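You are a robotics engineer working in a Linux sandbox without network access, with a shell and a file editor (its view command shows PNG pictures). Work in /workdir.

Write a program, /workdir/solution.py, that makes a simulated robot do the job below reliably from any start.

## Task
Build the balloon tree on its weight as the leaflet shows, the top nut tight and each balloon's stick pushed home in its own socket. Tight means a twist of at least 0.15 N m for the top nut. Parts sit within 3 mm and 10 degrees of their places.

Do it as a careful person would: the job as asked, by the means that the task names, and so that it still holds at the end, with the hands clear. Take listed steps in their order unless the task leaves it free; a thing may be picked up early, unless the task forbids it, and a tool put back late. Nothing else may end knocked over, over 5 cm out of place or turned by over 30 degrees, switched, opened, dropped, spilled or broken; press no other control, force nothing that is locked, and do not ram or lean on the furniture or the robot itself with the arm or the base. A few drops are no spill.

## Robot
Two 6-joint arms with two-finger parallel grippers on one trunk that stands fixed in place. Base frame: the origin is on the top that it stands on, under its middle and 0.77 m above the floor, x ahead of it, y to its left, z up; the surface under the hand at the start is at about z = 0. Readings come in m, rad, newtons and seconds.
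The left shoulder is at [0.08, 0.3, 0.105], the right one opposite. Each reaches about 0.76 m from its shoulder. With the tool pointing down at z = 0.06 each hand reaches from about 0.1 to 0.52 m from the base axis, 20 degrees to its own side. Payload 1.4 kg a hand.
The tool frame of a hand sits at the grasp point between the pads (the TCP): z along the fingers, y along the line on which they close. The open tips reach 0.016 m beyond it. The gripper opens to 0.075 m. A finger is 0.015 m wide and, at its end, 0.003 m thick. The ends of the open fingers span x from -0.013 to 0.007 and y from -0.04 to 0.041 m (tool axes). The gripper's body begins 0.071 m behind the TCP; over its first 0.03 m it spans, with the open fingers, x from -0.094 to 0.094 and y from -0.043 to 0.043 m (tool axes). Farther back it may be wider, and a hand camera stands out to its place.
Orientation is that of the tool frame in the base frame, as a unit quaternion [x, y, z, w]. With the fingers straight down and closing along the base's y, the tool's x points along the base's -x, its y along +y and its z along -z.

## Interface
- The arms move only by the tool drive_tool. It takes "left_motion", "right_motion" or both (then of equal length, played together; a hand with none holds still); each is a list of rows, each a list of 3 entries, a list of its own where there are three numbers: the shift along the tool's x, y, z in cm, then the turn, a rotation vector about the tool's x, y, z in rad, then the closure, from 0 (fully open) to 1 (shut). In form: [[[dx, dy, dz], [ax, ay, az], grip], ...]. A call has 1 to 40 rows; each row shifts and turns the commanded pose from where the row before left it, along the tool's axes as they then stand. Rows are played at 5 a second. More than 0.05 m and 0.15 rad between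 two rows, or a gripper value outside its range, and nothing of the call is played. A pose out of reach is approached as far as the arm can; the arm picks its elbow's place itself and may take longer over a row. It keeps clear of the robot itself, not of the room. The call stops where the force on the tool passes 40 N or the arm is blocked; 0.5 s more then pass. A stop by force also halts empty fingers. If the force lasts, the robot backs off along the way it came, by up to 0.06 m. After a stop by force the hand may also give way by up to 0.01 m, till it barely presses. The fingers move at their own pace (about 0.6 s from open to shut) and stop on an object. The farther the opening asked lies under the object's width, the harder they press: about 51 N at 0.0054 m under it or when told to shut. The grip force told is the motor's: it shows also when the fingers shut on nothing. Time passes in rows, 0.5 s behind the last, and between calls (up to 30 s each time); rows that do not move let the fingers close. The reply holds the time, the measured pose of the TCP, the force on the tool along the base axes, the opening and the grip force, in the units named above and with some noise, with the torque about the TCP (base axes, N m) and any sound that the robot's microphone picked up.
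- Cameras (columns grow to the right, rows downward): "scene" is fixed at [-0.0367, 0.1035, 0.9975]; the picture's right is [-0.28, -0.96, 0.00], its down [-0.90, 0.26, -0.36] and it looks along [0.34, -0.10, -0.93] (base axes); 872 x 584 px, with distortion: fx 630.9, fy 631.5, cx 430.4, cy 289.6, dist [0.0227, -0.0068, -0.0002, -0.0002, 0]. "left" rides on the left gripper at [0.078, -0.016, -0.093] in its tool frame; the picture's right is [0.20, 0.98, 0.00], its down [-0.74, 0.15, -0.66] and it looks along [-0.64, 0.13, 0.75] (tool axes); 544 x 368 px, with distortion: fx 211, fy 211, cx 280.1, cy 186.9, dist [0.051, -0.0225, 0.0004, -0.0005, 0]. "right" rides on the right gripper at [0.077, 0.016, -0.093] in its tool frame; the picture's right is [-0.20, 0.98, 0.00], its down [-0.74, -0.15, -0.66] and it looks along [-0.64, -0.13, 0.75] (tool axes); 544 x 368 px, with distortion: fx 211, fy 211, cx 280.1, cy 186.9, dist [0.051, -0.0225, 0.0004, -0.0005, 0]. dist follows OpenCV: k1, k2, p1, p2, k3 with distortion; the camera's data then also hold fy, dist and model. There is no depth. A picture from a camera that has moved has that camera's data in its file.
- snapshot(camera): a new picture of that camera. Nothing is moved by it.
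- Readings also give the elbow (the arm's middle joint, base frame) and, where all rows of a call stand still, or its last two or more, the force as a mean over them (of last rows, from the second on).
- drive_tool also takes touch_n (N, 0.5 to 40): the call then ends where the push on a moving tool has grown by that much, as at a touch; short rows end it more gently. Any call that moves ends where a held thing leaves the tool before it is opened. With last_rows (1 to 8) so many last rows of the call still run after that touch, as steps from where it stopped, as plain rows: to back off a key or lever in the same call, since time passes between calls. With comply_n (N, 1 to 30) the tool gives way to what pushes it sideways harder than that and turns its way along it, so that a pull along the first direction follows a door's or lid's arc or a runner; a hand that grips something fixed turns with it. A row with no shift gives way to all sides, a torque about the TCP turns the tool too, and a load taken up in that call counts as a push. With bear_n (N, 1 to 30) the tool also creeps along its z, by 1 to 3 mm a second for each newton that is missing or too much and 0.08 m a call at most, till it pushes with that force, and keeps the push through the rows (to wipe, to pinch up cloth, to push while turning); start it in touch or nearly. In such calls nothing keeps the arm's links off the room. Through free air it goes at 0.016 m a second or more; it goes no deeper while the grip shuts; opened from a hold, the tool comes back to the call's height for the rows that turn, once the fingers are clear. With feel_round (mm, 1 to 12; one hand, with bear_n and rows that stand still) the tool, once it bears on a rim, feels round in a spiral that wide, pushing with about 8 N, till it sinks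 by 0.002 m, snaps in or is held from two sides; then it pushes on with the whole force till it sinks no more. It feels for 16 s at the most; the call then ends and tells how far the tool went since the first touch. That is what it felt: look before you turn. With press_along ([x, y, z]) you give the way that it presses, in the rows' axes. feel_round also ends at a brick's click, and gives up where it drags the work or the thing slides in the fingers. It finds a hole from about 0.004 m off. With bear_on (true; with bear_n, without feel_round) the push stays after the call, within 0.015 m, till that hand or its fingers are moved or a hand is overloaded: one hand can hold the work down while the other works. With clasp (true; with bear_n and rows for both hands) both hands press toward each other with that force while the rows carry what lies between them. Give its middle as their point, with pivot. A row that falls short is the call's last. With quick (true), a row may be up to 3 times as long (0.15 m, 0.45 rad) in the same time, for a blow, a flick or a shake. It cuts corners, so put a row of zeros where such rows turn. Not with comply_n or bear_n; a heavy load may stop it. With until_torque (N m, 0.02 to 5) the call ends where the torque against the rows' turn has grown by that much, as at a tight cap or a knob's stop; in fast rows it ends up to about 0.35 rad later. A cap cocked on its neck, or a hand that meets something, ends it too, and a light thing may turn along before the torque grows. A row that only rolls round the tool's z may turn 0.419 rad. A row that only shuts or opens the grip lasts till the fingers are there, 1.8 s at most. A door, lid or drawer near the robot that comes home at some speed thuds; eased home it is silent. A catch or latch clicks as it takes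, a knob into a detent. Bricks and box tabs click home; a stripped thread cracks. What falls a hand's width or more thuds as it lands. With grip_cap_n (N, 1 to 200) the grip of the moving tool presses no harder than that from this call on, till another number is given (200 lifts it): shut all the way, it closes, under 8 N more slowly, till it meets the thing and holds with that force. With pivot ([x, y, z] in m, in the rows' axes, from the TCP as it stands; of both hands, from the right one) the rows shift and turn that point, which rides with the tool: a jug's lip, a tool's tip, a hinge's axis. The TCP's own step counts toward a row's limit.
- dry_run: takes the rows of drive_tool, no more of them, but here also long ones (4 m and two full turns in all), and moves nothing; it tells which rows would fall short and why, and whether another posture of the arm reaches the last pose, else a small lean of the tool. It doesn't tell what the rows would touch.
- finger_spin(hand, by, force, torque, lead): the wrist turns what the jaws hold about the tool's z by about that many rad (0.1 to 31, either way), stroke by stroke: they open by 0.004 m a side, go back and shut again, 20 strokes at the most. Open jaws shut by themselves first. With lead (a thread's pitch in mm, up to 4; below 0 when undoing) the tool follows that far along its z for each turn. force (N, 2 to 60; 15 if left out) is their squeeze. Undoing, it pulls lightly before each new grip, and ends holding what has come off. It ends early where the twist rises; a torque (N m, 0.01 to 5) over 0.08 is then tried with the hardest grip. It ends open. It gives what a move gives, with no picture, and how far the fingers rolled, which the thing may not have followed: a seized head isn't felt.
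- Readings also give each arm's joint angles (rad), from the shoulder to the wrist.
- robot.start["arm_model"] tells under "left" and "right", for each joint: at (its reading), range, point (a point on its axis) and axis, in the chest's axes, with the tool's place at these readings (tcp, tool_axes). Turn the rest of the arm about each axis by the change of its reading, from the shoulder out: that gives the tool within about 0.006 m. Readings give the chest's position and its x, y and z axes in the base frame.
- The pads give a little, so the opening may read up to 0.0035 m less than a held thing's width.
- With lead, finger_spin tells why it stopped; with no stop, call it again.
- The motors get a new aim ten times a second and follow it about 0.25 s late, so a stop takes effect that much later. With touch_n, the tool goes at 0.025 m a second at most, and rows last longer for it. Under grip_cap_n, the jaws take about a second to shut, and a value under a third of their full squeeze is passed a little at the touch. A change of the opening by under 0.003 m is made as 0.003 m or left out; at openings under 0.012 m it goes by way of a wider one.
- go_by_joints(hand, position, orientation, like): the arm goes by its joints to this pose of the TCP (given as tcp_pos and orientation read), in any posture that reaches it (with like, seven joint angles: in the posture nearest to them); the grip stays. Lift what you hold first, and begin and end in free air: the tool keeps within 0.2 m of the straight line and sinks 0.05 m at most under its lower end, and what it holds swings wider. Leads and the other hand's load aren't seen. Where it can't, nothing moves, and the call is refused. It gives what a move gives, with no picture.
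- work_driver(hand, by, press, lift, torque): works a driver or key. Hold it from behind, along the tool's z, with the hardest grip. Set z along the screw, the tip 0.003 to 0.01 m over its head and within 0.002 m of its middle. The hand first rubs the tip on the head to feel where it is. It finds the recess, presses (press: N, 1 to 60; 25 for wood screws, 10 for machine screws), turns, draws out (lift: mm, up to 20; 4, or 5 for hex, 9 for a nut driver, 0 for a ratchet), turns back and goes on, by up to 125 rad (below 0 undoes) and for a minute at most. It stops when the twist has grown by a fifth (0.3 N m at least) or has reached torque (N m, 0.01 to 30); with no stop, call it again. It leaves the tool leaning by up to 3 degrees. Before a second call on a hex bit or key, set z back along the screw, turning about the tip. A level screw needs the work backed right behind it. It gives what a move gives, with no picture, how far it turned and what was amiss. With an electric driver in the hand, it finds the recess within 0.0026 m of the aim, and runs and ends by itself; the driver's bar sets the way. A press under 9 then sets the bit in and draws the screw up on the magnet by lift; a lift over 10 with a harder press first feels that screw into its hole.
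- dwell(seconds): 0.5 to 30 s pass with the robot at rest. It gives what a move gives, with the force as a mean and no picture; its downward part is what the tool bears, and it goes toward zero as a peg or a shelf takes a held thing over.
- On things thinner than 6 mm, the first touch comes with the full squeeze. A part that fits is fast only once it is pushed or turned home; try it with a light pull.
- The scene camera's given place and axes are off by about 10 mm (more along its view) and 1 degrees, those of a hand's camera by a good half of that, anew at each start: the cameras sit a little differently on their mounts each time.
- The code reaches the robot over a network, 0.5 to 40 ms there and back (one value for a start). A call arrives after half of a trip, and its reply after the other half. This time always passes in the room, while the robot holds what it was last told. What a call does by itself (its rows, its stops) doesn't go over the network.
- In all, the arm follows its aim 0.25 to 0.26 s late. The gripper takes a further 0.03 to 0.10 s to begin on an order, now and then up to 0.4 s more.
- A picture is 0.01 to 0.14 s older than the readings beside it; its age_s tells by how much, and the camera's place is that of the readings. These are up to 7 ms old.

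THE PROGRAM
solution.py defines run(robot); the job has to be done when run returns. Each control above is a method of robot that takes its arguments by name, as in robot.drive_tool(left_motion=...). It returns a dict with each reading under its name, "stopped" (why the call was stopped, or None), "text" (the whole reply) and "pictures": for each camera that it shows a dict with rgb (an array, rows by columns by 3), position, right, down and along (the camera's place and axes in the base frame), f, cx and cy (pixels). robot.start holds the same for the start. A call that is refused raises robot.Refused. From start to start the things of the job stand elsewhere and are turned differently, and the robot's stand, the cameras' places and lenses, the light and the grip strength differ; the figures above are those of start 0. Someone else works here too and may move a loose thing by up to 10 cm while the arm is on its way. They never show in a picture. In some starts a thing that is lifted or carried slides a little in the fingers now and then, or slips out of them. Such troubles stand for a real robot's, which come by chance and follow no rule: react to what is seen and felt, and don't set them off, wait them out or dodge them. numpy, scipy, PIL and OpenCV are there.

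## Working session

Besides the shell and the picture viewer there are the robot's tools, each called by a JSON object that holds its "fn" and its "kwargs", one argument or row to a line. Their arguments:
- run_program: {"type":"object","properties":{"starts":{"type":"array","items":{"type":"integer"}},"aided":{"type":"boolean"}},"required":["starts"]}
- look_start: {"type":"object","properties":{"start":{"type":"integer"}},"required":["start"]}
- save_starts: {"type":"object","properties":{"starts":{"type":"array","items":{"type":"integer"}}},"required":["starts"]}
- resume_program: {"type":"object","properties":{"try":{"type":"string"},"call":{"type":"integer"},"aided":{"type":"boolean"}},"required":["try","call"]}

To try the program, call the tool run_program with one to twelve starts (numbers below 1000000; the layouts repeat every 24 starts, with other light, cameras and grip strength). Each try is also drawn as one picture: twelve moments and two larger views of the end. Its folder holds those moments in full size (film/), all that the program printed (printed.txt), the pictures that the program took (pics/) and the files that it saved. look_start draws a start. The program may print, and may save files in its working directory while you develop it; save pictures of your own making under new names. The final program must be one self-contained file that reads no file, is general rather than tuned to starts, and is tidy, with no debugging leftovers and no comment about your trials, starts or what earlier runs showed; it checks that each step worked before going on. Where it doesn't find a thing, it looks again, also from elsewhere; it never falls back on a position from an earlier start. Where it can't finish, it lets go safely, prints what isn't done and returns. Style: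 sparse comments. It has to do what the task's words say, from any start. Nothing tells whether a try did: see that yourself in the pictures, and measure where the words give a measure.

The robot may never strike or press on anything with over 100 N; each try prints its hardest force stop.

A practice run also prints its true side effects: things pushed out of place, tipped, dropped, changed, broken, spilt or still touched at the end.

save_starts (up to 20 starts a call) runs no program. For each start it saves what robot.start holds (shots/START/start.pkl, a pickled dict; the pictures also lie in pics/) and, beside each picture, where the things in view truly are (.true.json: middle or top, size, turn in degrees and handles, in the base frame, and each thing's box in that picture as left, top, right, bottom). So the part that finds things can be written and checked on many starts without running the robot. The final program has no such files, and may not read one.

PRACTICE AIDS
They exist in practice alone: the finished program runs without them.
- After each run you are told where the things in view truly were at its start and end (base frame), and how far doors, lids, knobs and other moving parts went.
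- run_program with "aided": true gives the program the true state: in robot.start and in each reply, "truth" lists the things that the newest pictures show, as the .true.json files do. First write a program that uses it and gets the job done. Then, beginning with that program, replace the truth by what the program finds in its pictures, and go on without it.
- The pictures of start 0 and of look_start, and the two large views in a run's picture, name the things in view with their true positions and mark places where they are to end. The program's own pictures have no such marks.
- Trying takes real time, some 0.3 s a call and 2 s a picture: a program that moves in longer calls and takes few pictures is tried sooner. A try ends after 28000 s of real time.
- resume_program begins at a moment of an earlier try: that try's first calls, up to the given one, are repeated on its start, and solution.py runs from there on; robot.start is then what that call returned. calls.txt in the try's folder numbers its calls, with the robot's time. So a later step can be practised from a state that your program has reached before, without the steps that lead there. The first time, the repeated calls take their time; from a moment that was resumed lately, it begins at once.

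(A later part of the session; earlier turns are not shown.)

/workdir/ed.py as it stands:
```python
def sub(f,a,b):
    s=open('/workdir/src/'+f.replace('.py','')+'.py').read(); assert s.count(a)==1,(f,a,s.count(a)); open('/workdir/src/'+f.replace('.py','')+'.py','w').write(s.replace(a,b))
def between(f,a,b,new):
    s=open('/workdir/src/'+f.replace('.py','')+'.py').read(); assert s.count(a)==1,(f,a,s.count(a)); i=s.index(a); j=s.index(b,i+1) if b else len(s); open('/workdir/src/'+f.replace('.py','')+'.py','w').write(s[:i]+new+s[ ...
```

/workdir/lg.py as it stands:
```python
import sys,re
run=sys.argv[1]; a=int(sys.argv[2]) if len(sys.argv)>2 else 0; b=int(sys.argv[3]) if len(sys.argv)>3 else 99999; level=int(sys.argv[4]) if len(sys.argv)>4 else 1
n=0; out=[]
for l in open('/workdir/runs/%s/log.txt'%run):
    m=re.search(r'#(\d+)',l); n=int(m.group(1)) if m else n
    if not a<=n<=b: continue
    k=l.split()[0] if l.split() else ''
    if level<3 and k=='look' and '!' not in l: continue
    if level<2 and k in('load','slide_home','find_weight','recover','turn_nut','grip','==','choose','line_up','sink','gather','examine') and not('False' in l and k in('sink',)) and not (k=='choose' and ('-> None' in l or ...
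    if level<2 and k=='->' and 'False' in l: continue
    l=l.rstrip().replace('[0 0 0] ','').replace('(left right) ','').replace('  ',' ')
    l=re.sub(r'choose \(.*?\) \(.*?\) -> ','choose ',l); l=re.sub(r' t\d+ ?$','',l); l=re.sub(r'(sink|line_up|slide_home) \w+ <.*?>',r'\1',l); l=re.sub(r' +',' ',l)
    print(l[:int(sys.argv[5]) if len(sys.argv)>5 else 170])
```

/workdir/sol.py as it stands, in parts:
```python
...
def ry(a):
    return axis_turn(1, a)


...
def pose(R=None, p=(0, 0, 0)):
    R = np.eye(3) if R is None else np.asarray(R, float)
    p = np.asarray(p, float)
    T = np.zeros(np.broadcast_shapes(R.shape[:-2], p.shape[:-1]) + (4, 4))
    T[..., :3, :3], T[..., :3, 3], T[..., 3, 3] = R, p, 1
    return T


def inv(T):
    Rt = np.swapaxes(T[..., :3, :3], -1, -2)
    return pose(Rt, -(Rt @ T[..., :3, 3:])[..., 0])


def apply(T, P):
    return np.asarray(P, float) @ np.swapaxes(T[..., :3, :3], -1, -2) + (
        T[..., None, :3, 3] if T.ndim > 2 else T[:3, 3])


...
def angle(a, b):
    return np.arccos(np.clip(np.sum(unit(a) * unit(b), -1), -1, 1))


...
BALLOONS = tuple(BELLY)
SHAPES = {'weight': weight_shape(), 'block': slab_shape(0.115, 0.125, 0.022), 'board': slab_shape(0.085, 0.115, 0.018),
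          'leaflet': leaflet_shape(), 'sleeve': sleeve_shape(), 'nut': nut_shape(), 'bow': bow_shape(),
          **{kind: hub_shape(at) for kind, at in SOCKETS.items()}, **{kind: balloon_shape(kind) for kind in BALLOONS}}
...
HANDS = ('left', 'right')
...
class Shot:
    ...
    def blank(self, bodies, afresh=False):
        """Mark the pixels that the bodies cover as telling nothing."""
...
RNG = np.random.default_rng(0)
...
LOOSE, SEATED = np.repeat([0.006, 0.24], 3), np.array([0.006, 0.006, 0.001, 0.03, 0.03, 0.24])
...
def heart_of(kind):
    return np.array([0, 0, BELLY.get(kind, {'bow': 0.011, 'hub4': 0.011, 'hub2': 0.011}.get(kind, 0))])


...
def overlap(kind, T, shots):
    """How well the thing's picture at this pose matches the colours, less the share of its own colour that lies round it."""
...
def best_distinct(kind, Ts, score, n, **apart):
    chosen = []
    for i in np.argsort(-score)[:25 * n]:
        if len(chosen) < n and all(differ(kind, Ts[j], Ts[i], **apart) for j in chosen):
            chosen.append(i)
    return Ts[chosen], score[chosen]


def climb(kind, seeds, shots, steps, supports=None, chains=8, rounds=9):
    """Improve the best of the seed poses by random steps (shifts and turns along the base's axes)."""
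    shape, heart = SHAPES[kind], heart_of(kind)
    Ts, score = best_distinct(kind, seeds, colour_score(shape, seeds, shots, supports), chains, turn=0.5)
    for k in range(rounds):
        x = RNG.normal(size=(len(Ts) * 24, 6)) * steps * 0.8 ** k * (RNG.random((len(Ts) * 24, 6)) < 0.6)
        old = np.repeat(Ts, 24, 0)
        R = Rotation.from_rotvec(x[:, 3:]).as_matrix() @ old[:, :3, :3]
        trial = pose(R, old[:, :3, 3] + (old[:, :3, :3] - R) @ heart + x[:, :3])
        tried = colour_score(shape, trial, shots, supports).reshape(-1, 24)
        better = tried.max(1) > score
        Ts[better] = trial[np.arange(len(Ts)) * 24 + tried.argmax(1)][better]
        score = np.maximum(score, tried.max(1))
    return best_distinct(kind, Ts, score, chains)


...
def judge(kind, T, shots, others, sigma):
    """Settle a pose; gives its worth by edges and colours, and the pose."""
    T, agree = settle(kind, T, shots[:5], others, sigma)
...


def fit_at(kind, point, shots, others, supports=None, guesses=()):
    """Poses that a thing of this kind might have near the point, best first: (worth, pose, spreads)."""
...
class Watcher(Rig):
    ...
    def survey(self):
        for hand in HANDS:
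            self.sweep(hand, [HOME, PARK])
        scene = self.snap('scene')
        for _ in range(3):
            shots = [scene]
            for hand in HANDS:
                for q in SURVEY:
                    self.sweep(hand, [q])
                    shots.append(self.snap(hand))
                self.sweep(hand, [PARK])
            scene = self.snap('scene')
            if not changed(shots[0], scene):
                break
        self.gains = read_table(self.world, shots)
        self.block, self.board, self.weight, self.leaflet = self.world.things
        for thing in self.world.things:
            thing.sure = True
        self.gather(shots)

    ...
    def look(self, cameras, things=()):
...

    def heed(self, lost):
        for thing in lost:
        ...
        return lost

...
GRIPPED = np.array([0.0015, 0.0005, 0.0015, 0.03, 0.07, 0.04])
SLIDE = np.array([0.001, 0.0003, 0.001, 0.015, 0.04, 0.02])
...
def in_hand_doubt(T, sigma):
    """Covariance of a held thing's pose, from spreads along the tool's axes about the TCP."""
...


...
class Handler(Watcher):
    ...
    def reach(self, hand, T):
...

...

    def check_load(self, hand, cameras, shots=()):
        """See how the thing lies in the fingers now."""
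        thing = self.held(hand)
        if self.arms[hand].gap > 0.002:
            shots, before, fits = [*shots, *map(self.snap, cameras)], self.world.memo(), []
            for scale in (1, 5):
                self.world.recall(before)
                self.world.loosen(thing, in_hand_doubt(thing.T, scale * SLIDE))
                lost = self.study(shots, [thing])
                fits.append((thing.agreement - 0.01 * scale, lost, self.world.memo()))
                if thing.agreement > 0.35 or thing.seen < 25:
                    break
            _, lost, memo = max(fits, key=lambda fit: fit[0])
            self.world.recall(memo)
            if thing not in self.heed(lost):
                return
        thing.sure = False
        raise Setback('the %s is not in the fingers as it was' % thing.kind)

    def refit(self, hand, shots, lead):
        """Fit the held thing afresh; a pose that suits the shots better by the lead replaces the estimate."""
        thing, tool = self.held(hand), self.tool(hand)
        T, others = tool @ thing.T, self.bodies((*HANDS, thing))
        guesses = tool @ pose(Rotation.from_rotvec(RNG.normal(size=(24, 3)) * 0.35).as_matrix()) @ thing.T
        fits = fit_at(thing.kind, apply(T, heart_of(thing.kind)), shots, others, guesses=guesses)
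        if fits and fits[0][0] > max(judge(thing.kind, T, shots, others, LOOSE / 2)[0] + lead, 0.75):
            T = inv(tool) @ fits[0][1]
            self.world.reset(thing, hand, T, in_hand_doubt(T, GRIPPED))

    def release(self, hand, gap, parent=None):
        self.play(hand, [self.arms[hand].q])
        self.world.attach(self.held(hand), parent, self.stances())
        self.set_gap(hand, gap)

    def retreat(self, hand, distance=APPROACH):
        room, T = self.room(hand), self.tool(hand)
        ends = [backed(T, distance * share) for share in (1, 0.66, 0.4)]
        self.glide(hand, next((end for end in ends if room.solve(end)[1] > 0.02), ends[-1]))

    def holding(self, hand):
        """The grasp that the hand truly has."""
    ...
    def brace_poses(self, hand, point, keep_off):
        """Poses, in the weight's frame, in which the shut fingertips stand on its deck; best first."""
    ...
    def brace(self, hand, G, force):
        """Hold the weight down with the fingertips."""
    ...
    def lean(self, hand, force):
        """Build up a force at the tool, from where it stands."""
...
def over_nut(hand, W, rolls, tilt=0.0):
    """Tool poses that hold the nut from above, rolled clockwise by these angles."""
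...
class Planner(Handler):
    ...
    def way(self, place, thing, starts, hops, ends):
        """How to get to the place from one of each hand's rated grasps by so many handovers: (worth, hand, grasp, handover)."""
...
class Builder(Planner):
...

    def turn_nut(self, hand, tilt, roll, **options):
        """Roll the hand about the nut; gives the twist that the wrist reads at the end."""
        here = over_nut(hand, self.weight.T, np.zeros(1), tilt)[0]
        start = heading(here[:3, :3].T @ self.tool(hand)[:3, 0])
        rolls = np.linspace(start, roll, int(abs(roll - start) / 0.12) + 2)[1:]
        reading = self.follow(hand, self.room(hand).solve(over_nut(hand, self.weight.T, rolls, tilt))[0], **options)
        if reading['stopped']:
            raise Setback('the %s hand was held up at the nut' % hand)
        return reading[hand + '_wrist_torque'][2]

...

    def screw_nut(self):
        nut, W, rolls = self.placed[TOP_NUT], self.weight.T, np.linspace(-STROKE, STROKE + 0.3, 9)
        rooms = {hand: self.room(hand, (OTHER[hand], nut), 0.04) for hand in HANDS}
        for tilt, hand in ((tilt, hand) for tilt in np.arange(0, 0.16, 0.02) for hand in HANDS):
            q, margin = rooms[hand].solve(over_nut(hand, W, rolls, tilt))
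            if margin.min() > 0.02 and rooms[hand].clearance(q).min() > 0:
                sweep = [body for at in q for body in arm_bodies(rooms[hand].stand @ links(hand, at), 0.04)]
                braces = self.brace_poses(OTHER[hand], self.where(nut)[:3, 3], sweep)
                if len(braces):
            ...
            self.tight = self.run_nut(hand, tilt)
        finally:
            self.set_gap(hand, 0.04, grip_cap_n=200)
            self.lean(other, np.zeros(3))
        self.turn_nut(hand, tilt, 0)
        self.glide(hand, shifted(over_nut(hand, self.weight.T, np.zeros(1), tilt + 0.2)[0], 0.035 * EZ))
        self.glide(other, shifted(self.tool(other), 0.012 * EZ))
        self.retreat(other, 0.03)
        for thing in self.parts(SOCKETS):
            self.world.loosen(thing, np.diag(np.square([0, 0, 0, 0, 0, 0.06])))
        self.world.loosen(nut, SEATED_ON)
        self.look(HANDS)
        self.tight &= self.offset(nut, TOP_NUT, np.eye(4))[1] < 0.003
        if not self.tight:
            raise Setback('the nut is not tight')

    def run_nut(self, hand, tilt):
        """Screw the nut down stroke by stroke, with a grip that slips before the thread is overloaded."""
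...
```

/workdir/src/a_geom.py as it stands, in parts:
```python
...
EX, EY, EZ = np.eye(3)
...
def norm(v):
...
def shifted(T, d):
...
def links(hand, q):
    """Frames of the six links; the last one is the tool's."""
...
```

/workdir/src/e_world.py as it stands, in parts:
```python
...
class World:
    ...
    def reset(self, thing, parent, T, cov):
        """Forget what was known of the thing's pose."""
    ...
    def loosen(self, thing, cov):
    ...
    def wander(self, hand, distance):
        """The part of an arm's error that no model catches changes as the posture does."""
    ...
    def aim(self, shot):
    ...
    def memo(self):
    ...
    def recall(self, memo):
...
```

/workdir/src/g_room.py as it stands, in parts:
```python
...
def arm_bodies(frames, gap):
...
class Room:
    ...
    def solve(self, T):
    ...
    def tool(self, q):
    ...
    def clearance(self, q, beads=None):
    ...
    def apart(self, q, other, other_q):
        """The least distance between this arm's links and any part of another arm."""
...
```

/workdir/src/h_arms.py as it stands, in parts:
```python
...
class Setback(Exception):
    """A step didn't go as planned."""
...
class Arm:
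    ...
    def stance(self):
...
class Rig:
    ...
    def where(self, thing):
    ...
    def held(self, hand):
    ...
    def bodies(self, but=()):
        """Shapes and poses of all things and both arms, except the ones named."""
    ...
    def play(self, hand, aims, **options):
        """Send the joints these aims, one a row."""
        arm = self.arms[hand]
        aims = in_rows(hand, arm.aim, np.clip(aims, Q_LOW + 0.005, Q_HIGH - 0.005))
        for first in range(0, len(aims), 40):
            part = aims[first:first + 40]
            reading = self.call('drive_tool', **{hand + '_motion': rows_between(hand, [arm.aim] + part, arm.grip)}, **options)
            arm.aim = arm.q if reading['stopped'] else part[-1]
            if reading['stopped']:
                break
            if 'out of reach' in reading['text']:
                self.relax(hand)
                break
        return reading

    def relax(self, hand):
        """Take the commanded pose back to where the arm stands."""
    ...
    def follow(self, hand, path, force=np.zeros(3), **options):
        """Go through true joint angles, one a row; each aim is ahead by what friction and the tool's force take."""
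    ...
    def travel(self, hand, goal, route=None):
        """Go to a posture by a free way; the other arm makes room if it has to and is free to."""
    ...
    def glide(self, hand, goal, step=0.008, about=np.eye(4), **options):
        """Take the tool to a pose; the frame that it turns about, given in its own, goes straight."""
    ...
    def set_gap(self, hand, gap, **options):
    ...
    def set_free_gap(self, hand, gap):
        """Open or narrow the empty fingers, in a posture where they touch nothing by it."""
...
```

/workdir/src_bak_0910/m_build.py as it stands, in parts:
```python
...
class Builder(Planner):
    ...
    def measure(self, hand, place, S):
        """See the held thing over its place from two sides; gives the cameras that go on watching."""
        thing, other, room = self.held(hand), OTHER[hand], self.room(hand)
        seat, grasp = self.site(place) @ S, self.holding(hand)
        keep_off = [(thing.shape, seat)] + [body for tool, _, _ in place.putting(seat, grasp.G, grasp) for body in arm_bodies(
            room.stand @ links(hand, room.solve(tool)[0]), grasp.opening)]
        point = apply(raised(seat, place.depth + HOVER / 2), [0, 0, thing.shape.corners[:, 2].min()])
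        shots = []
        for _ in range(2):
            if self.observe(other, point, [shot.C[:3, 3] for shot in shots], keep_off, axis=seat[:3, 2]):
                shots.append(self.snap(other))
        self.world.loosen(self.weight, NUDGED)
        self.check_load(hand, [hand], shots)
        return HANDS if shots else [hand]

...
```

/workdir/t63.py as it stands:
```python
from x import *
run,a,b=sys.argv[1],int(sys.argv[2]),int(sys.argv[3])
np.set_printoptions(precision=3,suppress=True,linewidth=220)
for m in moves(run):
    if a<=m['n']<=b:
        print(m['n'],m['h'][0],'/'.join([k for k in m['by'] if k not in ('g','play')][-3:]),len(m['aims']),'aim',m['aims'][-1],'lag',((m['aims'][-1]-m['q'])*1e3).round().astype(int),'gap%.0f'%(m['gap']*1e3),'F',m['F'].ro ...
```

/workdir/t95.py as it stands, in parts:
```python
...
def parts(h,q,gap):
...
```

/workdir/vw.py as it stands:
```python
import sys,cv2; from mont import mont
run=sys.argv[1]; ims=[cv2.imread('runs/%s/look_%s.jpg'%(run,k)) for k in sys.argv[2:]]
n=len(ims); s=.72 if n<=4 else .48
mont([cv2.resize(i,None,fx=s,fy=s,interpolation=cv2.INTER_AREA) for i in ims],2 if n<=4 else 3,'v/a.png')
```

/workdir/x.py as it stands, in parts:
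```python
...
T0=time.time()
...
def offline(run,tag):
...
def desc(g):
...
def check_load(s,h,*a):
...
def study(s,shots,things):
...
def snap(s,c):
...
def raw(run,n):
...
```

```bash
cd /workdir && cat > /tmp/e3.py <<'EOF'
import sys; sys.path.insert(0,'/workdir')
from ed import *
sub('h_arms',"""            arm.aim = arm.q if reading['stopped'] else part[-1]
            if reading['stopped']:
                break
            if 'out of reach' in reading['text']:
                self.relax(hand)
                break
        return reading""","""            short = 'out of reach' in reading['text']
            arm.aim = arm.q if reading['stopped'] or short else part[-1]
            if short and not reading['stopped']:
                self.relax(hand)
            if short or reading['stopped']:
                break
        return reading""")
between('m_build',"    def screw_nut(self):","        for thing in self.parts(SOCKETS):",'''    def screwing_stance(self):
        """The hand that turns the nut, its tilt, and where the other one holds the weight down meanwhile."""
        nut, W, rolls = self.placed[TOP_NUT], self.weight.T, np.linspace(-STROKE, STROKE + 0.3, 9)
        rooms = {hand: self.room(hand, (OTHER[hand], nut), 0.04) for hand in HANDS}
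        for gap, tilt, hand in product((0.022, 0.012), np.arange(0, 0.16, 0.02), HANDS):
            room, other = rooms[hand], rooms[OTHER[hand]]
            stroke, margin = room.solve(over_nut(hand, W, rolls, tilt))
            if margin.min() > 0.02 and room.clearance(stroke).min() > 0:
                sweep = [body for q in stroke for body in arm_bodies(room.stand @ links(hand, q), 0.04)]
                for G in self.brace_poses(other.hand, self.where(nut)[:3, 3], sweep)[:60]:
                    at = other.solve(W @ G)[0]
                    if all(min(room.apart(q, other, at), other.apart(at, room, q)) > gap for q in stroke):
                        return hand, tilt, G
        raise Setback('the nut cannot be turned here')

    def screw_nut(self):
        nut, (hand, tilt, G) = self.placed[TOP_NUT], self.screwing_stance()
        other, above = OTHER[hand], shifted(over_nut(hand, self.weight.T, np.zeros(1), tilt + 0.2)[0], 0.035 * EZ)
        self.travel(hand, PARK)
        try:
            self.brace(other, G, 12)
            self.set_free_gap(hand, 0.04)
            self.reach(hand, above)
            self.look([hand])
            self.glide(hand, over_nut(hand, self.weight.T, np.zeros(1), tilt)[0], 0.004)
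            self.tight = self.run_nut(hand, tilt)
        finally:
            self.set_gap(hand, 0.04, grip_cap_n=200)
            self.lean(other, np.zeros(3))
            if not self.tight:
                self.shunned[other] += [self.tool(other)] * 2
        self.turn_nut(hand, tilt, 0)
        self.glide(hand, above)
        self.glide(other, shifted(self.tool(other), 0.012 * EZ))
        self.retreat(other, 0.03)
''')
sub('m_build',"""        if reading['stopped']:
            raise Setback('the %s hand was held up at the nut' % hand)""","""        if reading['stopped'] or norm(self.tool(hand)[:3, 0] - tools[-1, :3, 0]) > 0.4:
            raise Setback('the %s hand was held up at the nut' % hand)""")
sub('m_build',"""        rolls = np.linspace(start, roll, int(abs(roll - start) / 0.12) + 2)[1:]
        reading = self.follow(hand, self.room(hand).solve(over_nut(hand, self.weight.T, rolls, tilt))[0], **options)
""","""        tools = over_nut(hand, self.weight.T, np.linspace(start, roll, int(abs(roll - start) / 0.12) + 2)[1:], tilt)
        reading = self.follow(hand, self.room(hand).solve(tools)[0])
""")
sub('m_build',"def turn_nut(self, hand, tilt, roll, **options):","def turn_nut(self, hand, tilt, roll):")
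EOF
python /tmp/e3.py; head -20 src/a_geom.py; python lg.py 041_start27 505 600 2 200 | cut -c1-230; echo; python lg.py 041_start27 925 1060 2 400 | cut -c1-330
```

```text
import time
from functools import partial
from itertools import islice

import cv2
import numpy as np
from scipy import ndimage, optimize
from scipy.spatial import ConvexHull
from scipy.spatial.transform import Rotation

PI = np.pi
EX, EY, EZ = np.eye(3)


# ---------------------------------------------------------------- geometry

def unit(v):
    v = np.asarray(v, float)
    return v / np.maximum(np.linalg.norm(v, axis=-1, keepdims=True), 1e-12)

 tighten left 0.09 -> True Mz [-0.04, 0.05, 0.1, 0.14, 0.25, 0.34, 0.27, 0.32, 0.3, 0.34, 0.38, 0.06] #505
 turn_nut left 0.06 0 -> 0.01 #509
== ck #515 t836 cpu 74 wall 934
examine star #516
 gather (. . .) {'star': 1} False -> star[408 299 33]/t100/1.41 missing {} #522
== ck #523 t851 cpu 76 wall 947
choose (<left purple heart> purple right body/a72/z106 [204 160 5] None) #524
take right purple body/a72/z106 [204 160 5] 6 #524
 grip right purple body/a72/z106 [-1 0 0] (right) 6 -> gap32.0 F[-2 -7 0] #531
draw_out True steps 4 [-0.1 0.2 14.5] gap31.7 F[ 1 -2 -3] #535
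load purple moved [-0.5 -0.3 -0.9 -6.2 1.1 -1.4] gap30.8 F[-1 0 -5]
fetched block 44/0.59 board 0/0.00
== ck #539 t873 cpu 77 wall 965
choose (<left purple heart> purple right held/a72/z0 None None) #539
put right <left purple heart> #539
 load purple moved [-0.4 -0. 0.8 -1.4 -1.6 -0.8] gap30.8 F[ 0 -2 0]
 !! the purple has slid in the fingers (in put) #545
== ck (trouble) #546
recover #546
 locate weight -> False [247 -19 0] #551
== ck #552 t898 cpu 79 wall 994
choose (<right purple heart> purple right held/a71/z0 None (stick/a-59/z41 [378 303 184])) #552
hand_over right stick/a-59/z41 [378 303 184] #552
 load purple moved [-0.2 0.1 -0.3 -0.1 0.9 0.6] gap30.8 F[ 1 -1 3]
 load purple moved [ 0.3 0.2 -0.1 0.2 2.4 0.3] gap30.8 F[ 1 -1 2]
 grip left purple stick/a-59/z41 -> gap4.8 F[-1 0 2] #567
 load purple moved [-0.2 -0.2 -0.2 -0.6 0.3 -0.1] gap4.6 F[-1 -1 2]
== ck #573 t924 cpu 80 wall 1021
choose (<right purple heart> purple left held/a-32/z0 None None) #573
put left <right purple heart> #573
 load purple moved [-0.3 -0. 0.4 0.1 -0.1 -0. ] gap4.6 F[-5 2 -1]
 line_up -> rel[-0.5 0.1 21.7 -0.4 0.6 -0.2] gap4.6 F[0 1 2] #586
 feel_in True -0.5,0.1,3.7 0.5,-0.1,0.7 0.1,0.2,-1.5 -0.4,0.4,-5.9 -0.8,0.4,-8.9 gap4.6 F[-1 1 3] #590
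 sink 0 1 -> True rel[-0.8 0.4 0.1 -0.2 0. -0.3] gap4.6 F[-1 -1 4] #591
 load purple moved [-0.2 -0. 0.1 -0. -0. -0.3] gap4.6 F[ 4 -1 1]
 slide_home -> True rel[-0.9 -0.2 -0. -0.3 0.5 0.1] gap4.6 F[ 4 -1 1] #595

 feel_in True -0.1,-0.1,3.3 -0.1,0.8,0.8 0.1,0.2,-2.3 0.8,-0.6,-5.1 0.9,-0.9,-8.5 gap30.6 F[0 1 1] #927
 sink 0 1 -> True rel[-0. -3.5 -1.3 -0.5 -0.1 -0.1] gap30.6 F[1 2 3] #928
 load pink moved [0.1 0. 0.3 0.1 1. 0.3] gap30.6 F[-1 0 0]
 slide_home -> False rel[-2.3 -0. -5. 0.1 -0.3 -0.2] gap30.6 F[-1 0 0] #932
 load pink moved [-1.8 -0.6 -0.2 3.5 -2.7 0.5] gap30.6 F[ 2 1 -3]
 line_up -> rel[ 1.1 0.2 23.1 0.4 -0.4 -0.1] gap30.6 F[-2 0 0] #963
 feel_in False 1.1,0.2,5.1 1.1,0.2,5.1 1.4,-0.2,4.7 0.3,-1.1,4.5 -0.3,-1.9,4.2 0.1,-1.5,4.3 1.4,-0.0,4.9 0.3,-1.0,4.6 -0.1,-2.1,4.2 0.8,-0.4,4.8 1.1,0.3,5.0 1.0,0.3,4.9 1.0,0.3,5.0 1.1,0.4,5.0 1.0,0.1,4.9 0.4,-0.6,4.7 2.7,-2.9,2.1 -0.4,-0.2,1.8 -0.6,-0.4,-1.2 -0.9,-0.5,-1.9 -1.7,0.5,-0.3 2.1,-1.2,-1.8 gap30.6 F[-6 4 -1] #985
 slide_home -> False rel[ 2.2 -1.1 15.8 -1. -2.2 -0.1] gap30.6 F[-6 4 -1] #985
 !! the right pink heart does not go in (in put) #986
== ck (trouble) #986
recover #986
 locate weight -> False [247 -19 0] #991
 set_down left #991
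== ck #997 t1443 cpu 121 wall 1519
examine pink #998
 backed off left [-17. 4. 10.] #1000
 gather (. . .) {'pink': 1} False -> pink[419 515 4]/t83/1.51 missing {} #1005
== ck #1006 t1460 cpu 122 wall 1532
choose (<right teal balloon> teal right body/a59/z103 [418 201 5] (stick/a-168/z41 [393 121 297])) #1007
take right teal body/a59/z103 [418 201 5] 6 #1007
 grip right teal body/a59/z103 (right) 6 -> gap31.5 F[-5 -5 -1] #1016
draw_out True steps 3 [ 0.4 0.6 13.5] gap31.5 F[9 9 2] #1019
load teal moved [-0. -0.1 -1. -0.6 -0.7 0.7] gap30.8 F[-12 -11 -5]
fetched block 44/0.61 board 0/0.00
== ck #1023 t1485 cpu 124 wall 1548
choose (<right teal balloon> teal right held/a59/z0 None (stick/a-168/z41 [392 123 299])) #1023
hand_over right stick/a-168/z41 [392 123 299] #1023
 load teal moved [ 0. 0. -0.5 -0.5 -0.4 -0.3] gap30.8 F[0 1 3]
 load teal moved [ 0.2 -0. -0.2 0.8 -0.5 0.5] gap30.8 F[-1 0 3]
 grip left teal stick/a-168/z41 -> gap4.6 F[-3 1 0] #1040
 load teal moved [-0.1 0.1 -0.4 0. 0.1 -0.9] gap4.6 F[-2 0 0]
== ck #1046 t1512 cpu 126 wall 1571
choose (<right teal balloon> teal left held/a-175/z0 None (body/a-11/z103 [460 -76 326])) #1046
hand_over left body/a-11/z103 [460 -76 326] #1046
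 load teal moved [ 0.2 0. -0.5 0.1 0.2 0.1] gap4.6 F[-10 5 0]
 load teal moved [ 0. 0. -0.4 0.3 -0.1 0.2] gap4.6 F[-10 3 -2]
```

```bash
cd /workdir && export OMP_NUM_THREADS=1 OPENBLAS_NUM_THREADS=1; python -c "
from ed import *
sub('a_geom','from itertools import islice','from itertools import islice, product')"; python lg.py 041_start27 860 985 3 400 | cut -c1-330; python t63.py 041_start27 940 985 | awk 'NR%3==1' | cut -c1-170; ls runs/041_start27/look_9[3-8]*
```

```text
 look #863 l+r: pink 197/0.50 weight 211/0.52
 -> off [-0.3 -0. 1.7 2.4 -0.6 1.1] TRUE weight [251, -19, 64] y177.0 t0 | pink [273, 306, 73] y-88.0 t2 | pink [306, 30, 109] y-24.0
== ck #864 t1290 cpu 106 wall 1379
choose (<right pink heart> pink left body/a-24/z106 [271 305 5] None) #865
take left pink body/a-24/z106 [271 305 5] 6 #865
 backed off left [-11. 23. 33.] #867
 look #869 l: pink 54/0.50
 look #871 l: pink 55/0.50
 grip left pink body/a-24/z106 [-2 0 0] (left) 6 -> gap31.5 F[ 2 -3 1] #874
draw_out True steps 3 [ 0.2 -0.8 12.7] gap31.5 F[ 2 1 -1] #877
look #880 l: pink 47/0.34
look #880 l: pink 52/0.46
load pink moved [ 6.8 -0.1 1.3 1. 2.7 -4.4] gap30.6 F[-3 1 -4]
fetched block 79/0.67 board 0/0.00
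== ck #881 t1313 cpu 107 wall 1398
choose (<right pink heart> pink left held/a19/z0 None None) #881
put left <right pink heart> #881
 look #887 r+r+l: pink 196/0.34 weight 441/0.57
 look #887 r+r+l: pink 199/0.35 weight 440/0.57
 load pink moved [1.1 0.1 0.3 0.5 2.1 0.2] gap30.6 F[ 1 -2 4]
 look #895 l+r: pink 115/0.27 weight 337/0.58
 look #900 l+r: pink 118/0.28 weight 339/0.56
 line_up -> rel[ 0.4 0.3 21.9 0.4 -0.1 -0.6] gap30.6 F[ 0 0 -1] #900
 feel_in True 0.4,0.3,3.9 1.3,-0.8,2.9 1.5,-1.0,2.4 0.8,-0.2,2.1 1.8,-1.0,-1.8 -0.2,0.7,-5.1 -0.1,0.5,-8.1 gap30.6 F[0 0 3] #906
 sink 0 1 -> True rel[ 1.4 -2.8 -0.7 -0.7 -0.2 -0.1] gap30.6 F[1 2 4] #907
 look #911 l+r: pink 131/0.30 weight 342/0.54 pink 43/0.14
 look #911 l+r: pink 127/0.31 weight 342/0.54 pink 43/0.14
 load pink moved [-0.1 -0.1 0.2 -0.1 0.1 -0.1] gap30.6 F[0 1 1]
 slide_home -> False rel[ 1.3 -3.1 -1. -0.7 -0.3 -0.4] gap30.6 F[0 1 1] #911
 look #919 r+r+r+l: pink 252/0.36 weight 513/0.58
 load pink moved [-0.3 -0. 1.1 1.1 0.6 0.5] gap30.6 F[ 0 -2 -2]
 look #923 l+r: pink 132/0.47 weight 302/0.60
 line_up -> rel[-0.1 -0.1 21.3 0.2 -0.1 0.3] gap30.6 F[0 0 3] #923
 feel_in True -0.1,-0.1,3.3 -0.1,0.8,0.8 0.1,0.2,-2.3 0.8,-0.6,-5.1 0.9,-0.9,-8.5 gap30.6 F[0 1 1] #927
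 sink 0 1 -> True rel[-0. -3.5 -1.3 -0.5 -0.1 -0.1] gap30.6 F[1 2 3] #928
 look #932 l+r: pink 119/0.48 weight 308/0.58
 load pink moved [0.1 0. 0.3 0.1 1. 0.3] gap30.6 F[-1 0 0]
 slide_home -> False rel[-2.3 -0. -5. 0.1 -0.3 -0.2] gap30.6 F[-1 0 0] #932
 look #941 r+r+r+l: pink 268/0.54 weight 693/0.65
 load pink moved [-1.8 -0.6 -0.2 3.5 -2.7 0.5] gap30.6 F[ 2 1 -3]
 look #949 l+r: pink 126/0.53 weight 378/0.63
 look #956 l+r: pink 129/0.55 weight 380/0.63
 look #963 l+r: pink 127/0.54 weight 378/0.62
 line_up -> rel[ 1.1 0.2 23.1 0.4 -0.4 -0.1] gap30.6 F[-2 0 0] #963
 feel_in False 1.1,0.2,5.1 1.1,0.2,5.1 1.4,-0.2,4.7 0.3,-1.1,4.5 -0.3,-1.9,4.2 0.1,-1.5,4.3 1.4,-0.0,4.9 0.3,-1.0,4.6 -0.1,-2.1,4.2 0.8,-0.4,4.8 1.1,0.3,5.0 1.0,0.3,4.9 1.0,0.3,5.0 1.1,0.4,5.0 1.0,0.1,4.9 0.4,-0.6,4.7 2.7,-2.9,2.1 -0.4,-0.2,1.8 -0.6,-0.4,-1.2 -0.9,-0.5,-1.9 -1.7,0.5,-0.3 2.1,-1.2,-1.8 gap30.6 F[-6 4 -1] #985
 slide_home -> False rel[ 2.2 -1.1 15.8 -1. -2.2 -0.1] gap30.6 F[-6 4 -1] #985
942 l line_up/put/advance 6 aim [ 0.762 -0.369  2.082  0.959  1.177  0.52 ] lag [ -6  14 -28  25 -19 -18] gap31 F [-5  2 -6]
945 l put/advance/build 1 aim [ 0.765 -0.394  2.099  0.944  1.203  0.555] lag [-3 -6 -2 -1  2  9] gap31 F [ 2 -1  0]
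950 l put/advance/build 1 aim [ 0.765 -0.374  2.099  0.944  1.179  0.527] lag [-1  9 -2 -1 -4 -1] gap31 F [-2  0 -1]
953 l put/advance/build 1 aim [ 0.765 -0.376  2.099  0.944  1.203  0.519] lag [  0   6  -1  -1   9 -13] gap31 F [-2  0  0]
958 l put/advance/build 1 aim [ 0.765 -0.376  2.099  0.944  1.203  0.555] lag [-1  6 -1 -1  6 10] gap31 F [ 0  1 -1]
961 l put/advance/build 1 aim [ 0.765 -0.376  2.099  0.944  1.179  0.554] lag [ 1  5 -2 -1 -5 18] gap31 F [-2  0  0]
966 l <genexpr>/slide_home/put 1 aim [ 0.765 -0.394  2.099  0.944  1.205  0.525] lag [  0 -14  -1  -1  13 -10] gap31 F [ 1 -1  0]
969 l <genexpr>/slide_home/put 1 aim [ 0.765 -0.386  2.099  0.944  1.168  0.559] lag [  0  -6  -2  -1 -16  11] gap31 F [ 3 -2  2]
972 l <genexpr>/slide_home/put 1 aim [ 0.765 -0.386  2.099  0.944  1.172  0.527] lag [  3  -7  -2  -1 -12   0] gap31 F [ 0 -2  0]
975 l <genexpr>/slide_home/put 1 aim [ 0.765 -0.386  2.099  0.944  1.175  0.528] lag [  2  -6  -1   0  -7 -17] gap31 F [ 1 -2  1]
978 l <genexpr>/slide_home/put 1 aim [ 0.765 -0.386  2.099  0.944  1.194  0.556] lag [-1 -6 -1 -1  5 16] gap31 F [ 2  0 -1]
981 l <genexpr>/slide_home/put 1 aim [ 0.765 -0.33   2.058  0.944  1.194  0.518] lag [ -1  10 -21   0   4 -15] gap31 F [-3  2 -4]
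984 l <genexpr>/slide_home/put 1 aim [ 0.765 -0.305  2.049  0.965  1.169  0.543] lag [  2  16 -15   5 -13  18] gap31 F [-5  3 -3]
runs/041_start27/look_931l.jpg
runs/041_start27/look_932r.jpg
runs/041_start27/look_935r.jpg
runs/041_start27/look_938r.jpg
runs/041_start27/look_93r.jpg
runs/041_start27/look_940r.jpg
runs/041_start27/look_941l.jpg
runs/041_start27/look_948l.jpg
runs/041_start27/look_949r.jpg
runs/041_start27/look_955l.jpg
runs/041_start27/look_956r.jpg
runs/041_start27/look_962l.jpg
runs/041_start27/look_963r.jpg
```

```bash
cd /workdir && export OMP_NUM_THREADS=1 OPENBLAS_NUM_THREADS=1; python vw.py 041_start27 923r 932r 911r 931l && python t63.py 041_start27 924 934 | cut -c1-170
```

```text
924 l <genexpr>/slide_home/put 1 aim [ 0.833 -0.488  2.212  0.788  1.317  0.663] lag [  3   8  10 -21  -6   7] gap31 F [0 1 3]
925 l <genexpr>/slide_home/put 1 aim [ 0.833 -0.476  2.212  0.78   1.317  0.622] lag [  3   7  11 -22  -6 -16] gap31 F [-1  1  2]
926 l <genexpr>/slide_home/put 1 aim [ 0.833 -0.464  2.211  0.771  1.317  0.629] lag [  0   7  10 -24  -7  -2] gap31 F [0 1 1]
927 l <genexpr>/slide_home/put 1 aim [ 0.833 -0.454  2.211  0.759  1.317  0.654] lag [  2   5  10 -25  -6  20] gap31 F [0 1 1]
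928 l sink/slide_home/put 6 aim [ 0.847 -0.427  2.238  0.715  1.351  0.673] lag [ 12   9  17 -23  12  19] gap31 F [1 2 3]
929 l slide_home/put/advance 1 aim [ 0.845 -0.42   2.23   0.671  1.348  0.673] lag [  9   8  10 -44   6  17] gap31 F [1 2 2]
930 l put/advance/build 1 aim [ 0.836 -0.427  2.22   0.715  1.342  0.656] lag [ 5  0  0 -1  0  2] gap31 F [-1  0  0]
933 l put/advance/build 9 aim [ 0.852 -0.552  2.177  0.869  1.366  0.685] lag [ 13 -12 -18  20  16  18] gap31 F [ 1  1 -5]
934 r measure/put/advance 6 aim [ 0.685 -0.516  2.581  0.609  0.52  -1.842] lag [ -1 -10  19   3 -20  -2] gap14 F [4 3 1]
```

View /workdir/v/a.png

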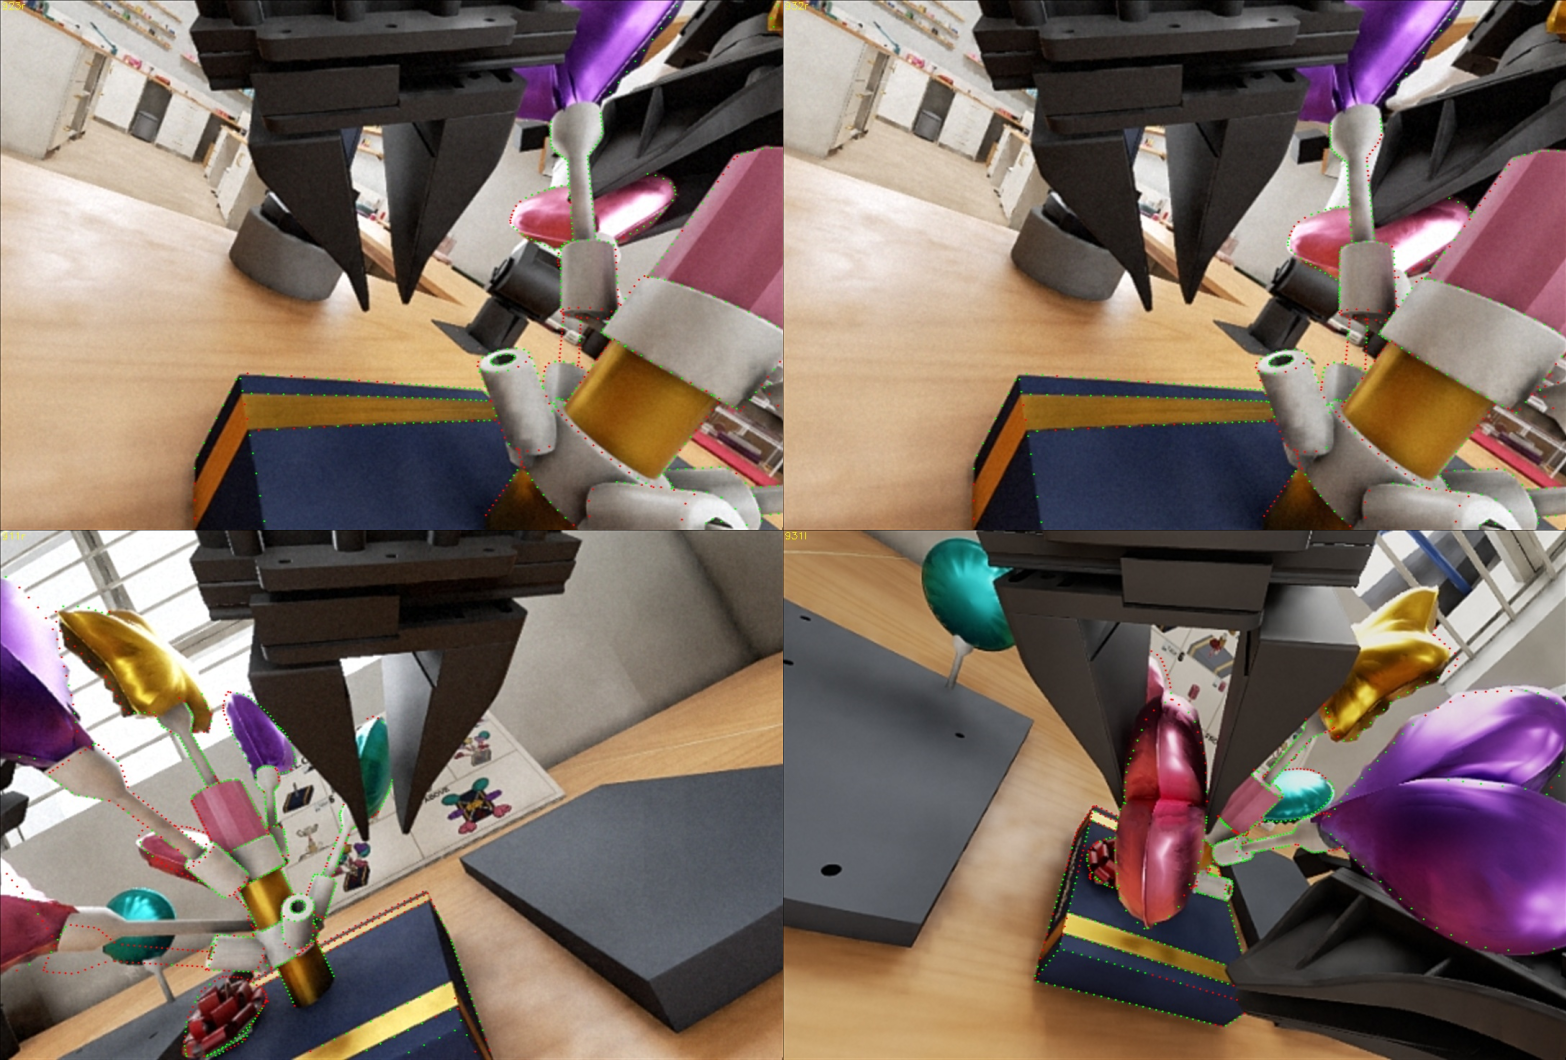

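```bash
cd /workdir && export OMP_NUM_THREADS=1 OPENBLAS_NUM_THREADS=1; cat > t96.py <<'EOF'
"""in-hand benchmark: python t96.py mode runs..."""
import sys,re
from x import *
import x
PICS[0]=False; LOG[0]=open('/dev/null','w')
def cases(run,what='put'):
    L=open('runs/%s/log.txt'%run).read()
    pat=r'\nput (\w+) <([^>]*)> #(\d+).*\n(?:.*\n)*?\s*look #(\d+) ([lr+]*):' if what=='put' else r'\nhand_over (\w+) (\S+) .*#(\d+).*\n(?:.*\n)*?\s*look #(\d+) (l\+r):'
    for m in re.finditer(pat,L):
        h,a,b=m.group(1),int(m.group(3)),int(m.group(4)); job=offline(run,a)
        ks=sorted([f.split('raw_')[1][:-4] for f in glob.glob('runs/%s/raw_*.pkl'%run) if a<int(f.split('raw_')[1][:-5])<=b],key=lambda k:int(k[:-1]))[-len(m.group(5).split('+')):]
        shots=[raw(run,k) for k in ks]
        if not job.held(h): continue
        for t in job.world.things: t.shape=SHAPES[t.kind]
        for hh in HANDS:
            st=shots[-1].stance[hh]; job.arms[hh].q,job.arms[hh].way,job.arms[hh].gap=st.q,st.way,st.gap; job.world.wander(hh,1.5)
        job.robot=type('R',(),{'n':b,'log':[]})()
        yield job,h,shots,a
def prepare(job,shots):
    for s in shots: job.world.aim(s); s.blank([],afresh=True)
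def err(t,A,B):
    tip=[0,0,t.shape.corners[:,2].min()]; return norm(apply(A,tip)-apply(B,tip))*1e3,np.degrees(angle(A[:3,2],B[:3,2]))
if __name__=='__main__':
    rng=np.random.default_rng(1)
    for run in sys.argv[2:]:
        for job,h,shots,a in cases(run,sys.argv[1]):
            t=job.held(h); T0=t.T; memo=job.world.memo(); row=[]; t0=time.process_time()
            prepare(job,shots); job.world.loosen(t,in_hand_doubt(t.T,2*SLIDE)); job.study(shots,[t]); ref,ag=t.T,t.agreement
            for ang in (0,.22,-.45):
                job.world.recall(memo); t.T=pose(ry(ang*rng.choice([-1,1])),rng.normal(size=3)*[.003,0,.003]*(ang!=0))@T0; prepare(job,shots)
                try: job.check_load(h,[],shots); row.append('%4.1f/%2.0f/%.2f'%(*err(t,t.T,ref),t.agreement))
                except Setback: row.append('   LOST     ')
            print(run[4:],a,t.kind[:4],desc(job.holding(h))[5:9],len(shots),'%.2f'%ag,' | '.join(row),'cpu%.0f'%(time.process_time()-t0),flush=True)
EOF
cat > /tmp/e4.py <<'EOF'
import sys; sys.path.insert(0,'/workdir')
from ed import *
between('k_job',"    def check_load(self","    def release(self",'''    def check_load(self, hand, cameras, shots=()):
        """See how the thing lies in the fingers now: as before, slid a little, or in a quite different way."""
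        thing = self.held(hand)
        if self.arms[hand].gap > 0.002:
            shots, before, fits = [*shots, *map(self.snap, cameras)], self.world.memo(), []
            for toll, scale, T in self.slips(hand, shots):
                self.world.recall(before)
                if T is None:
                    self.world.loosen(thing, in_hand_doubt(thing.T, scale * SLIDE))
                else:
                    self.world.reset(thing, hand, T, in_hand_doubt(T, scale * GRIPPED))
                lost = self.study(shots, [thing])
                worth = thing.agreement + overlap(thing.kind, self.where(thing), shots) - toll - 9 * (thing in lost)
                fits.append((worth, lost, self.world.memo(), thing.agreement))
                if thing.seen < 25 or thing.agreement > 0.35 and len(shots) < 2:
                    break
            _, lost, memo, thing.agreement = max(fits, key=lambda fit: fit[0])
            self.world.recall(memo)
            if thing not in self.heed(lost):
                return
        thing.sure = False
        raise Setback('the %s is not in the fingers as it was' % thing.kind)

    def slips(self, hand, shots):
        """Yields ways in which the held thing may lie: (toll, spread, new pose in the tool's frame or None)."""
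        thing, tool = self.held(hand), self.tool(hand)
        kind, T, others = thing.kind, tool @ thing.T, self.bodies((*HANDS, thing))
        yield 0, 1, None
        yield 0.05, 5, None
        if len(shots) > 1:
            n = 1500
            turns = Rotation.from_rotvec(RNG.normal(size=(n, 3)) * [0.1, 0.45, 0.1]).as_matrix()
            seeds = tool @ pose(turns, RNG.normal(size=(n, 3)) * [0.004, 0.001, 0.004]) @ inv(tool) @ T
            guesses = climb(kind, seeds, shots, np.repeat([0.002, 0.06], 3), turn=0.12)[0]
            if kind in BALLOONS:
                fits = [judge(kind, guess, shots, others, LOOSE / 2) for guess in guesses]
            else:
                fits = fit_at(kind, apply(T, heart_of(kind)), shots, others, guesses=guesses)
            worth, best = max(fits, key=lambda fit: fit[0], default=(0, T))[:2]
            if worth > 0.75:
                yield 0.1 if kind in BALLOONS else 0.17, 1, inv(tool) @ best

''')
sub('f_find',"supports=None, chains=8, rounds=9):","supports=None, chains=8, rounds=9, turn=0.5):")
sub('f_find',"supports), chains, turn=0.5)","supports), chains, turn=turn)")
sub('f_find',"    return best_distinct(kind, Ts, score, chains)","    return best_distinct(kind, Ts, score, chains, turn=0.7 * turn)")
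sub('m_build',"""        shots.append(self.snap(hand))
        if len(shots) > 2 and (afresh or stubby):
            self.refit(hand, shots, 0.08 if afresh else 0.17)
        self.check_load(hand, [], shots)
        return HANDS if len(shots) > 1 else [hand]""","""        self.check_load(hand, [hand], shots)
        return HANDS if shots else [hand]""")
EOF
python /tmp/e4.py; grep -n "def memo" -A14 src/e_world.py; (timeout 550 python t96.py put 041_start27 > /tmp/a1.txt 2>&1 &  timeout 550 python t96.py put 041_start17 > /tmp/a2.txt 2>&1; wait); cat /tmp/a1.txt /tmp/a2.txt
```

```text
160:    def memo(self):
161-        return self.cov.copy(), dict(self.mount), dict(self.error), dict(self.foot), [thing.T for thing in self.things]
162-
163-    def recall(self, memo):
164-        self.cov, self.mount, self.error, self.foot = (part.copy() for part in memo[:4])
165-        for thing, T in zip(self.things, memo[4]):
166-            thing.T = T
167-
168-    def nudge(self, dx):
169-        for camera, at in self.mount_at.items():
170-            self.mount[camera] = self.mount[camera] @ twist(dx[at])
171-        for hand, at in self.error_at.items():
172-            self.error[hand] = self.error[hand] + dx[at]
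173-            self.foot[hand] = self.foot[hand] @ twist(dx[self.foot_at[hand]])
174-        for thing in self.things:
start27 100 slee a23/ 3 0.59  0.1/ 0/0.61 |  0.5/ 1/0.58 |  0.2/ 0/0.59 cpu2
start27 149 bow a0/z 3 0.46  0.4/ 0/0.46 |  1.8/ 5/0.53 |  1.3/ 0/0.51 cpu3
start27 224 hub4 a0/z 3 0.56  0.0/ 0/0.56 |    LOST      |    LOST      cpu4
start27 266 slee a-7/ 3 0.60  0.0/ 0/0.59 |  0.1/ 0/0.58 |  0.2/ 1/0.59 cpu2
start27 326 hub2 a57/ 3 0.56  0.1/ 0/0.56 |  3.1/ 9/0.30 |    LOST      cpu3
start27 380 nut a-58 3 0.57  1.0/ 0/0.54 |  0.2/ 0/0.58 |  0.5/ 0/0.56 cpu3
start27 539 purp a71/ 3 0.60  0.1/ 0/0.59 |  0.5/ 0/0.57 |  0.2/ 0/0.60 cpu4
start27 573 purp a-46 3 0.53  0.1/ 0/0.54 | 38.7/21/0.20 |  9.3/ 8/0.24 cpu4
start27 639 purp a71/ 3 0.54  0.1/ 0/0.52 |  4.7/ 5/0.32 | 19.0/ 8/0.24 cpu4
start27 719 star a2/z 3 0.47  0.1/ 0/0.47 |  5.5/ 6/0.28 | 13.8/20/0.22 cpu4
start27 775 teal a62/ 3 0.62  0.1/ 0/0.62 |  6.3/ 3/0.60 |  4.1/ 2/0.59 cpu5
start27 836 pink a-48 3 0.63  0.1/ 0/0.63 |  0.0/ 0/0.62 |  0.1/ 0/0.61 cpu5
start27 881 pink a28/ 3 0.35  0.4/ 0/0.35 | 26.2/13/0.48 | 36.1/19/0.32 cpu6
start27 1067 teal a12/ 3 0.57  0.2/ 0/0.59 |  1.6/ 0/0.59 |  2.7/ 2/0.57 cpu6
start27 1168 pink a-48 3 0.61  0.2/ 0/0.60 |  0.4/ 0/0.60 |  0.2/ 0/0.60 cpu6
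start17 117 slee a-47 3 0.43  0.0/ 0/0.43 |  0.2/ 0/0.44 |  0.2/ 0/0.41 cpu3
start17 164 bow a8/z 3 0.46  2.5/ 5/0.45 |  4.4/10/0.43 |  6.5/15/0.43 cpu3
start17 213 bow a-12 3 0.48  1.3/ 3/0.48 |  2.7/ 3/0.47 |  2.4/ 7/0.47 cpu3
start17 271 hub4 a54/ 3 0.44  0.1/ 0/0.43 |    LOST      |    LOST      cpu4
start17 322 slee a-35 3 0.51  0.1/ 0/0.51 |  1.7/ 4/0.49 |  0.1/ 0/0.50 cpu3
start17 423 hub2 a16/ 3 0.57  0.1/ 0/0.57 |  0.0/ 0/0.57 |  0.0/ 0/0.57 cpu4
start17 478 nut a48/ 3 0.50  0.0/ 0/0.49 |  0.0/ 0/0.49 |  0.0/ 0/0.49 cpu3
start17 730 purp a49/ 3 0.55  0.0/ 0/0.55 |  0.1/ 0/0.53 |  4.0/14/0.29 cpu3
start17 801 purp a48/ 3 0.60  0.1/ 0/0.60 |  0.1/ 0/0.60 |  0.2/ 0/0.62 cpu5
start17 871 star a47/ 3 0.42  3.5/ 3/0.50 |  9.1/ 4/0.28 |  7.2/ 5/0.27 cpu6
start17 975 pink a60/ 3 0.58  0.0/ 0/0.58 |  0.1/ 0/0.58 |  0.2/ 1/0.56 cpu8
start17 1053 teal a-57 3 0.62  0.4/ 0/0.63 |  0.1/ 0/0.63 |  5.3/ 2/0.45 cpu6
start17 1128 pink a37/ 3 0.59  0.3/ 0/0.58 |  0.6/ 1/0.59 |  1.4/ 2/0.57 cpu6
start17 1194 teal a-47 3 0.65  0.2/ 0/0.65 |  0.1/ 0/0.65 |  0.1/ 0/0.65 cpu5
```

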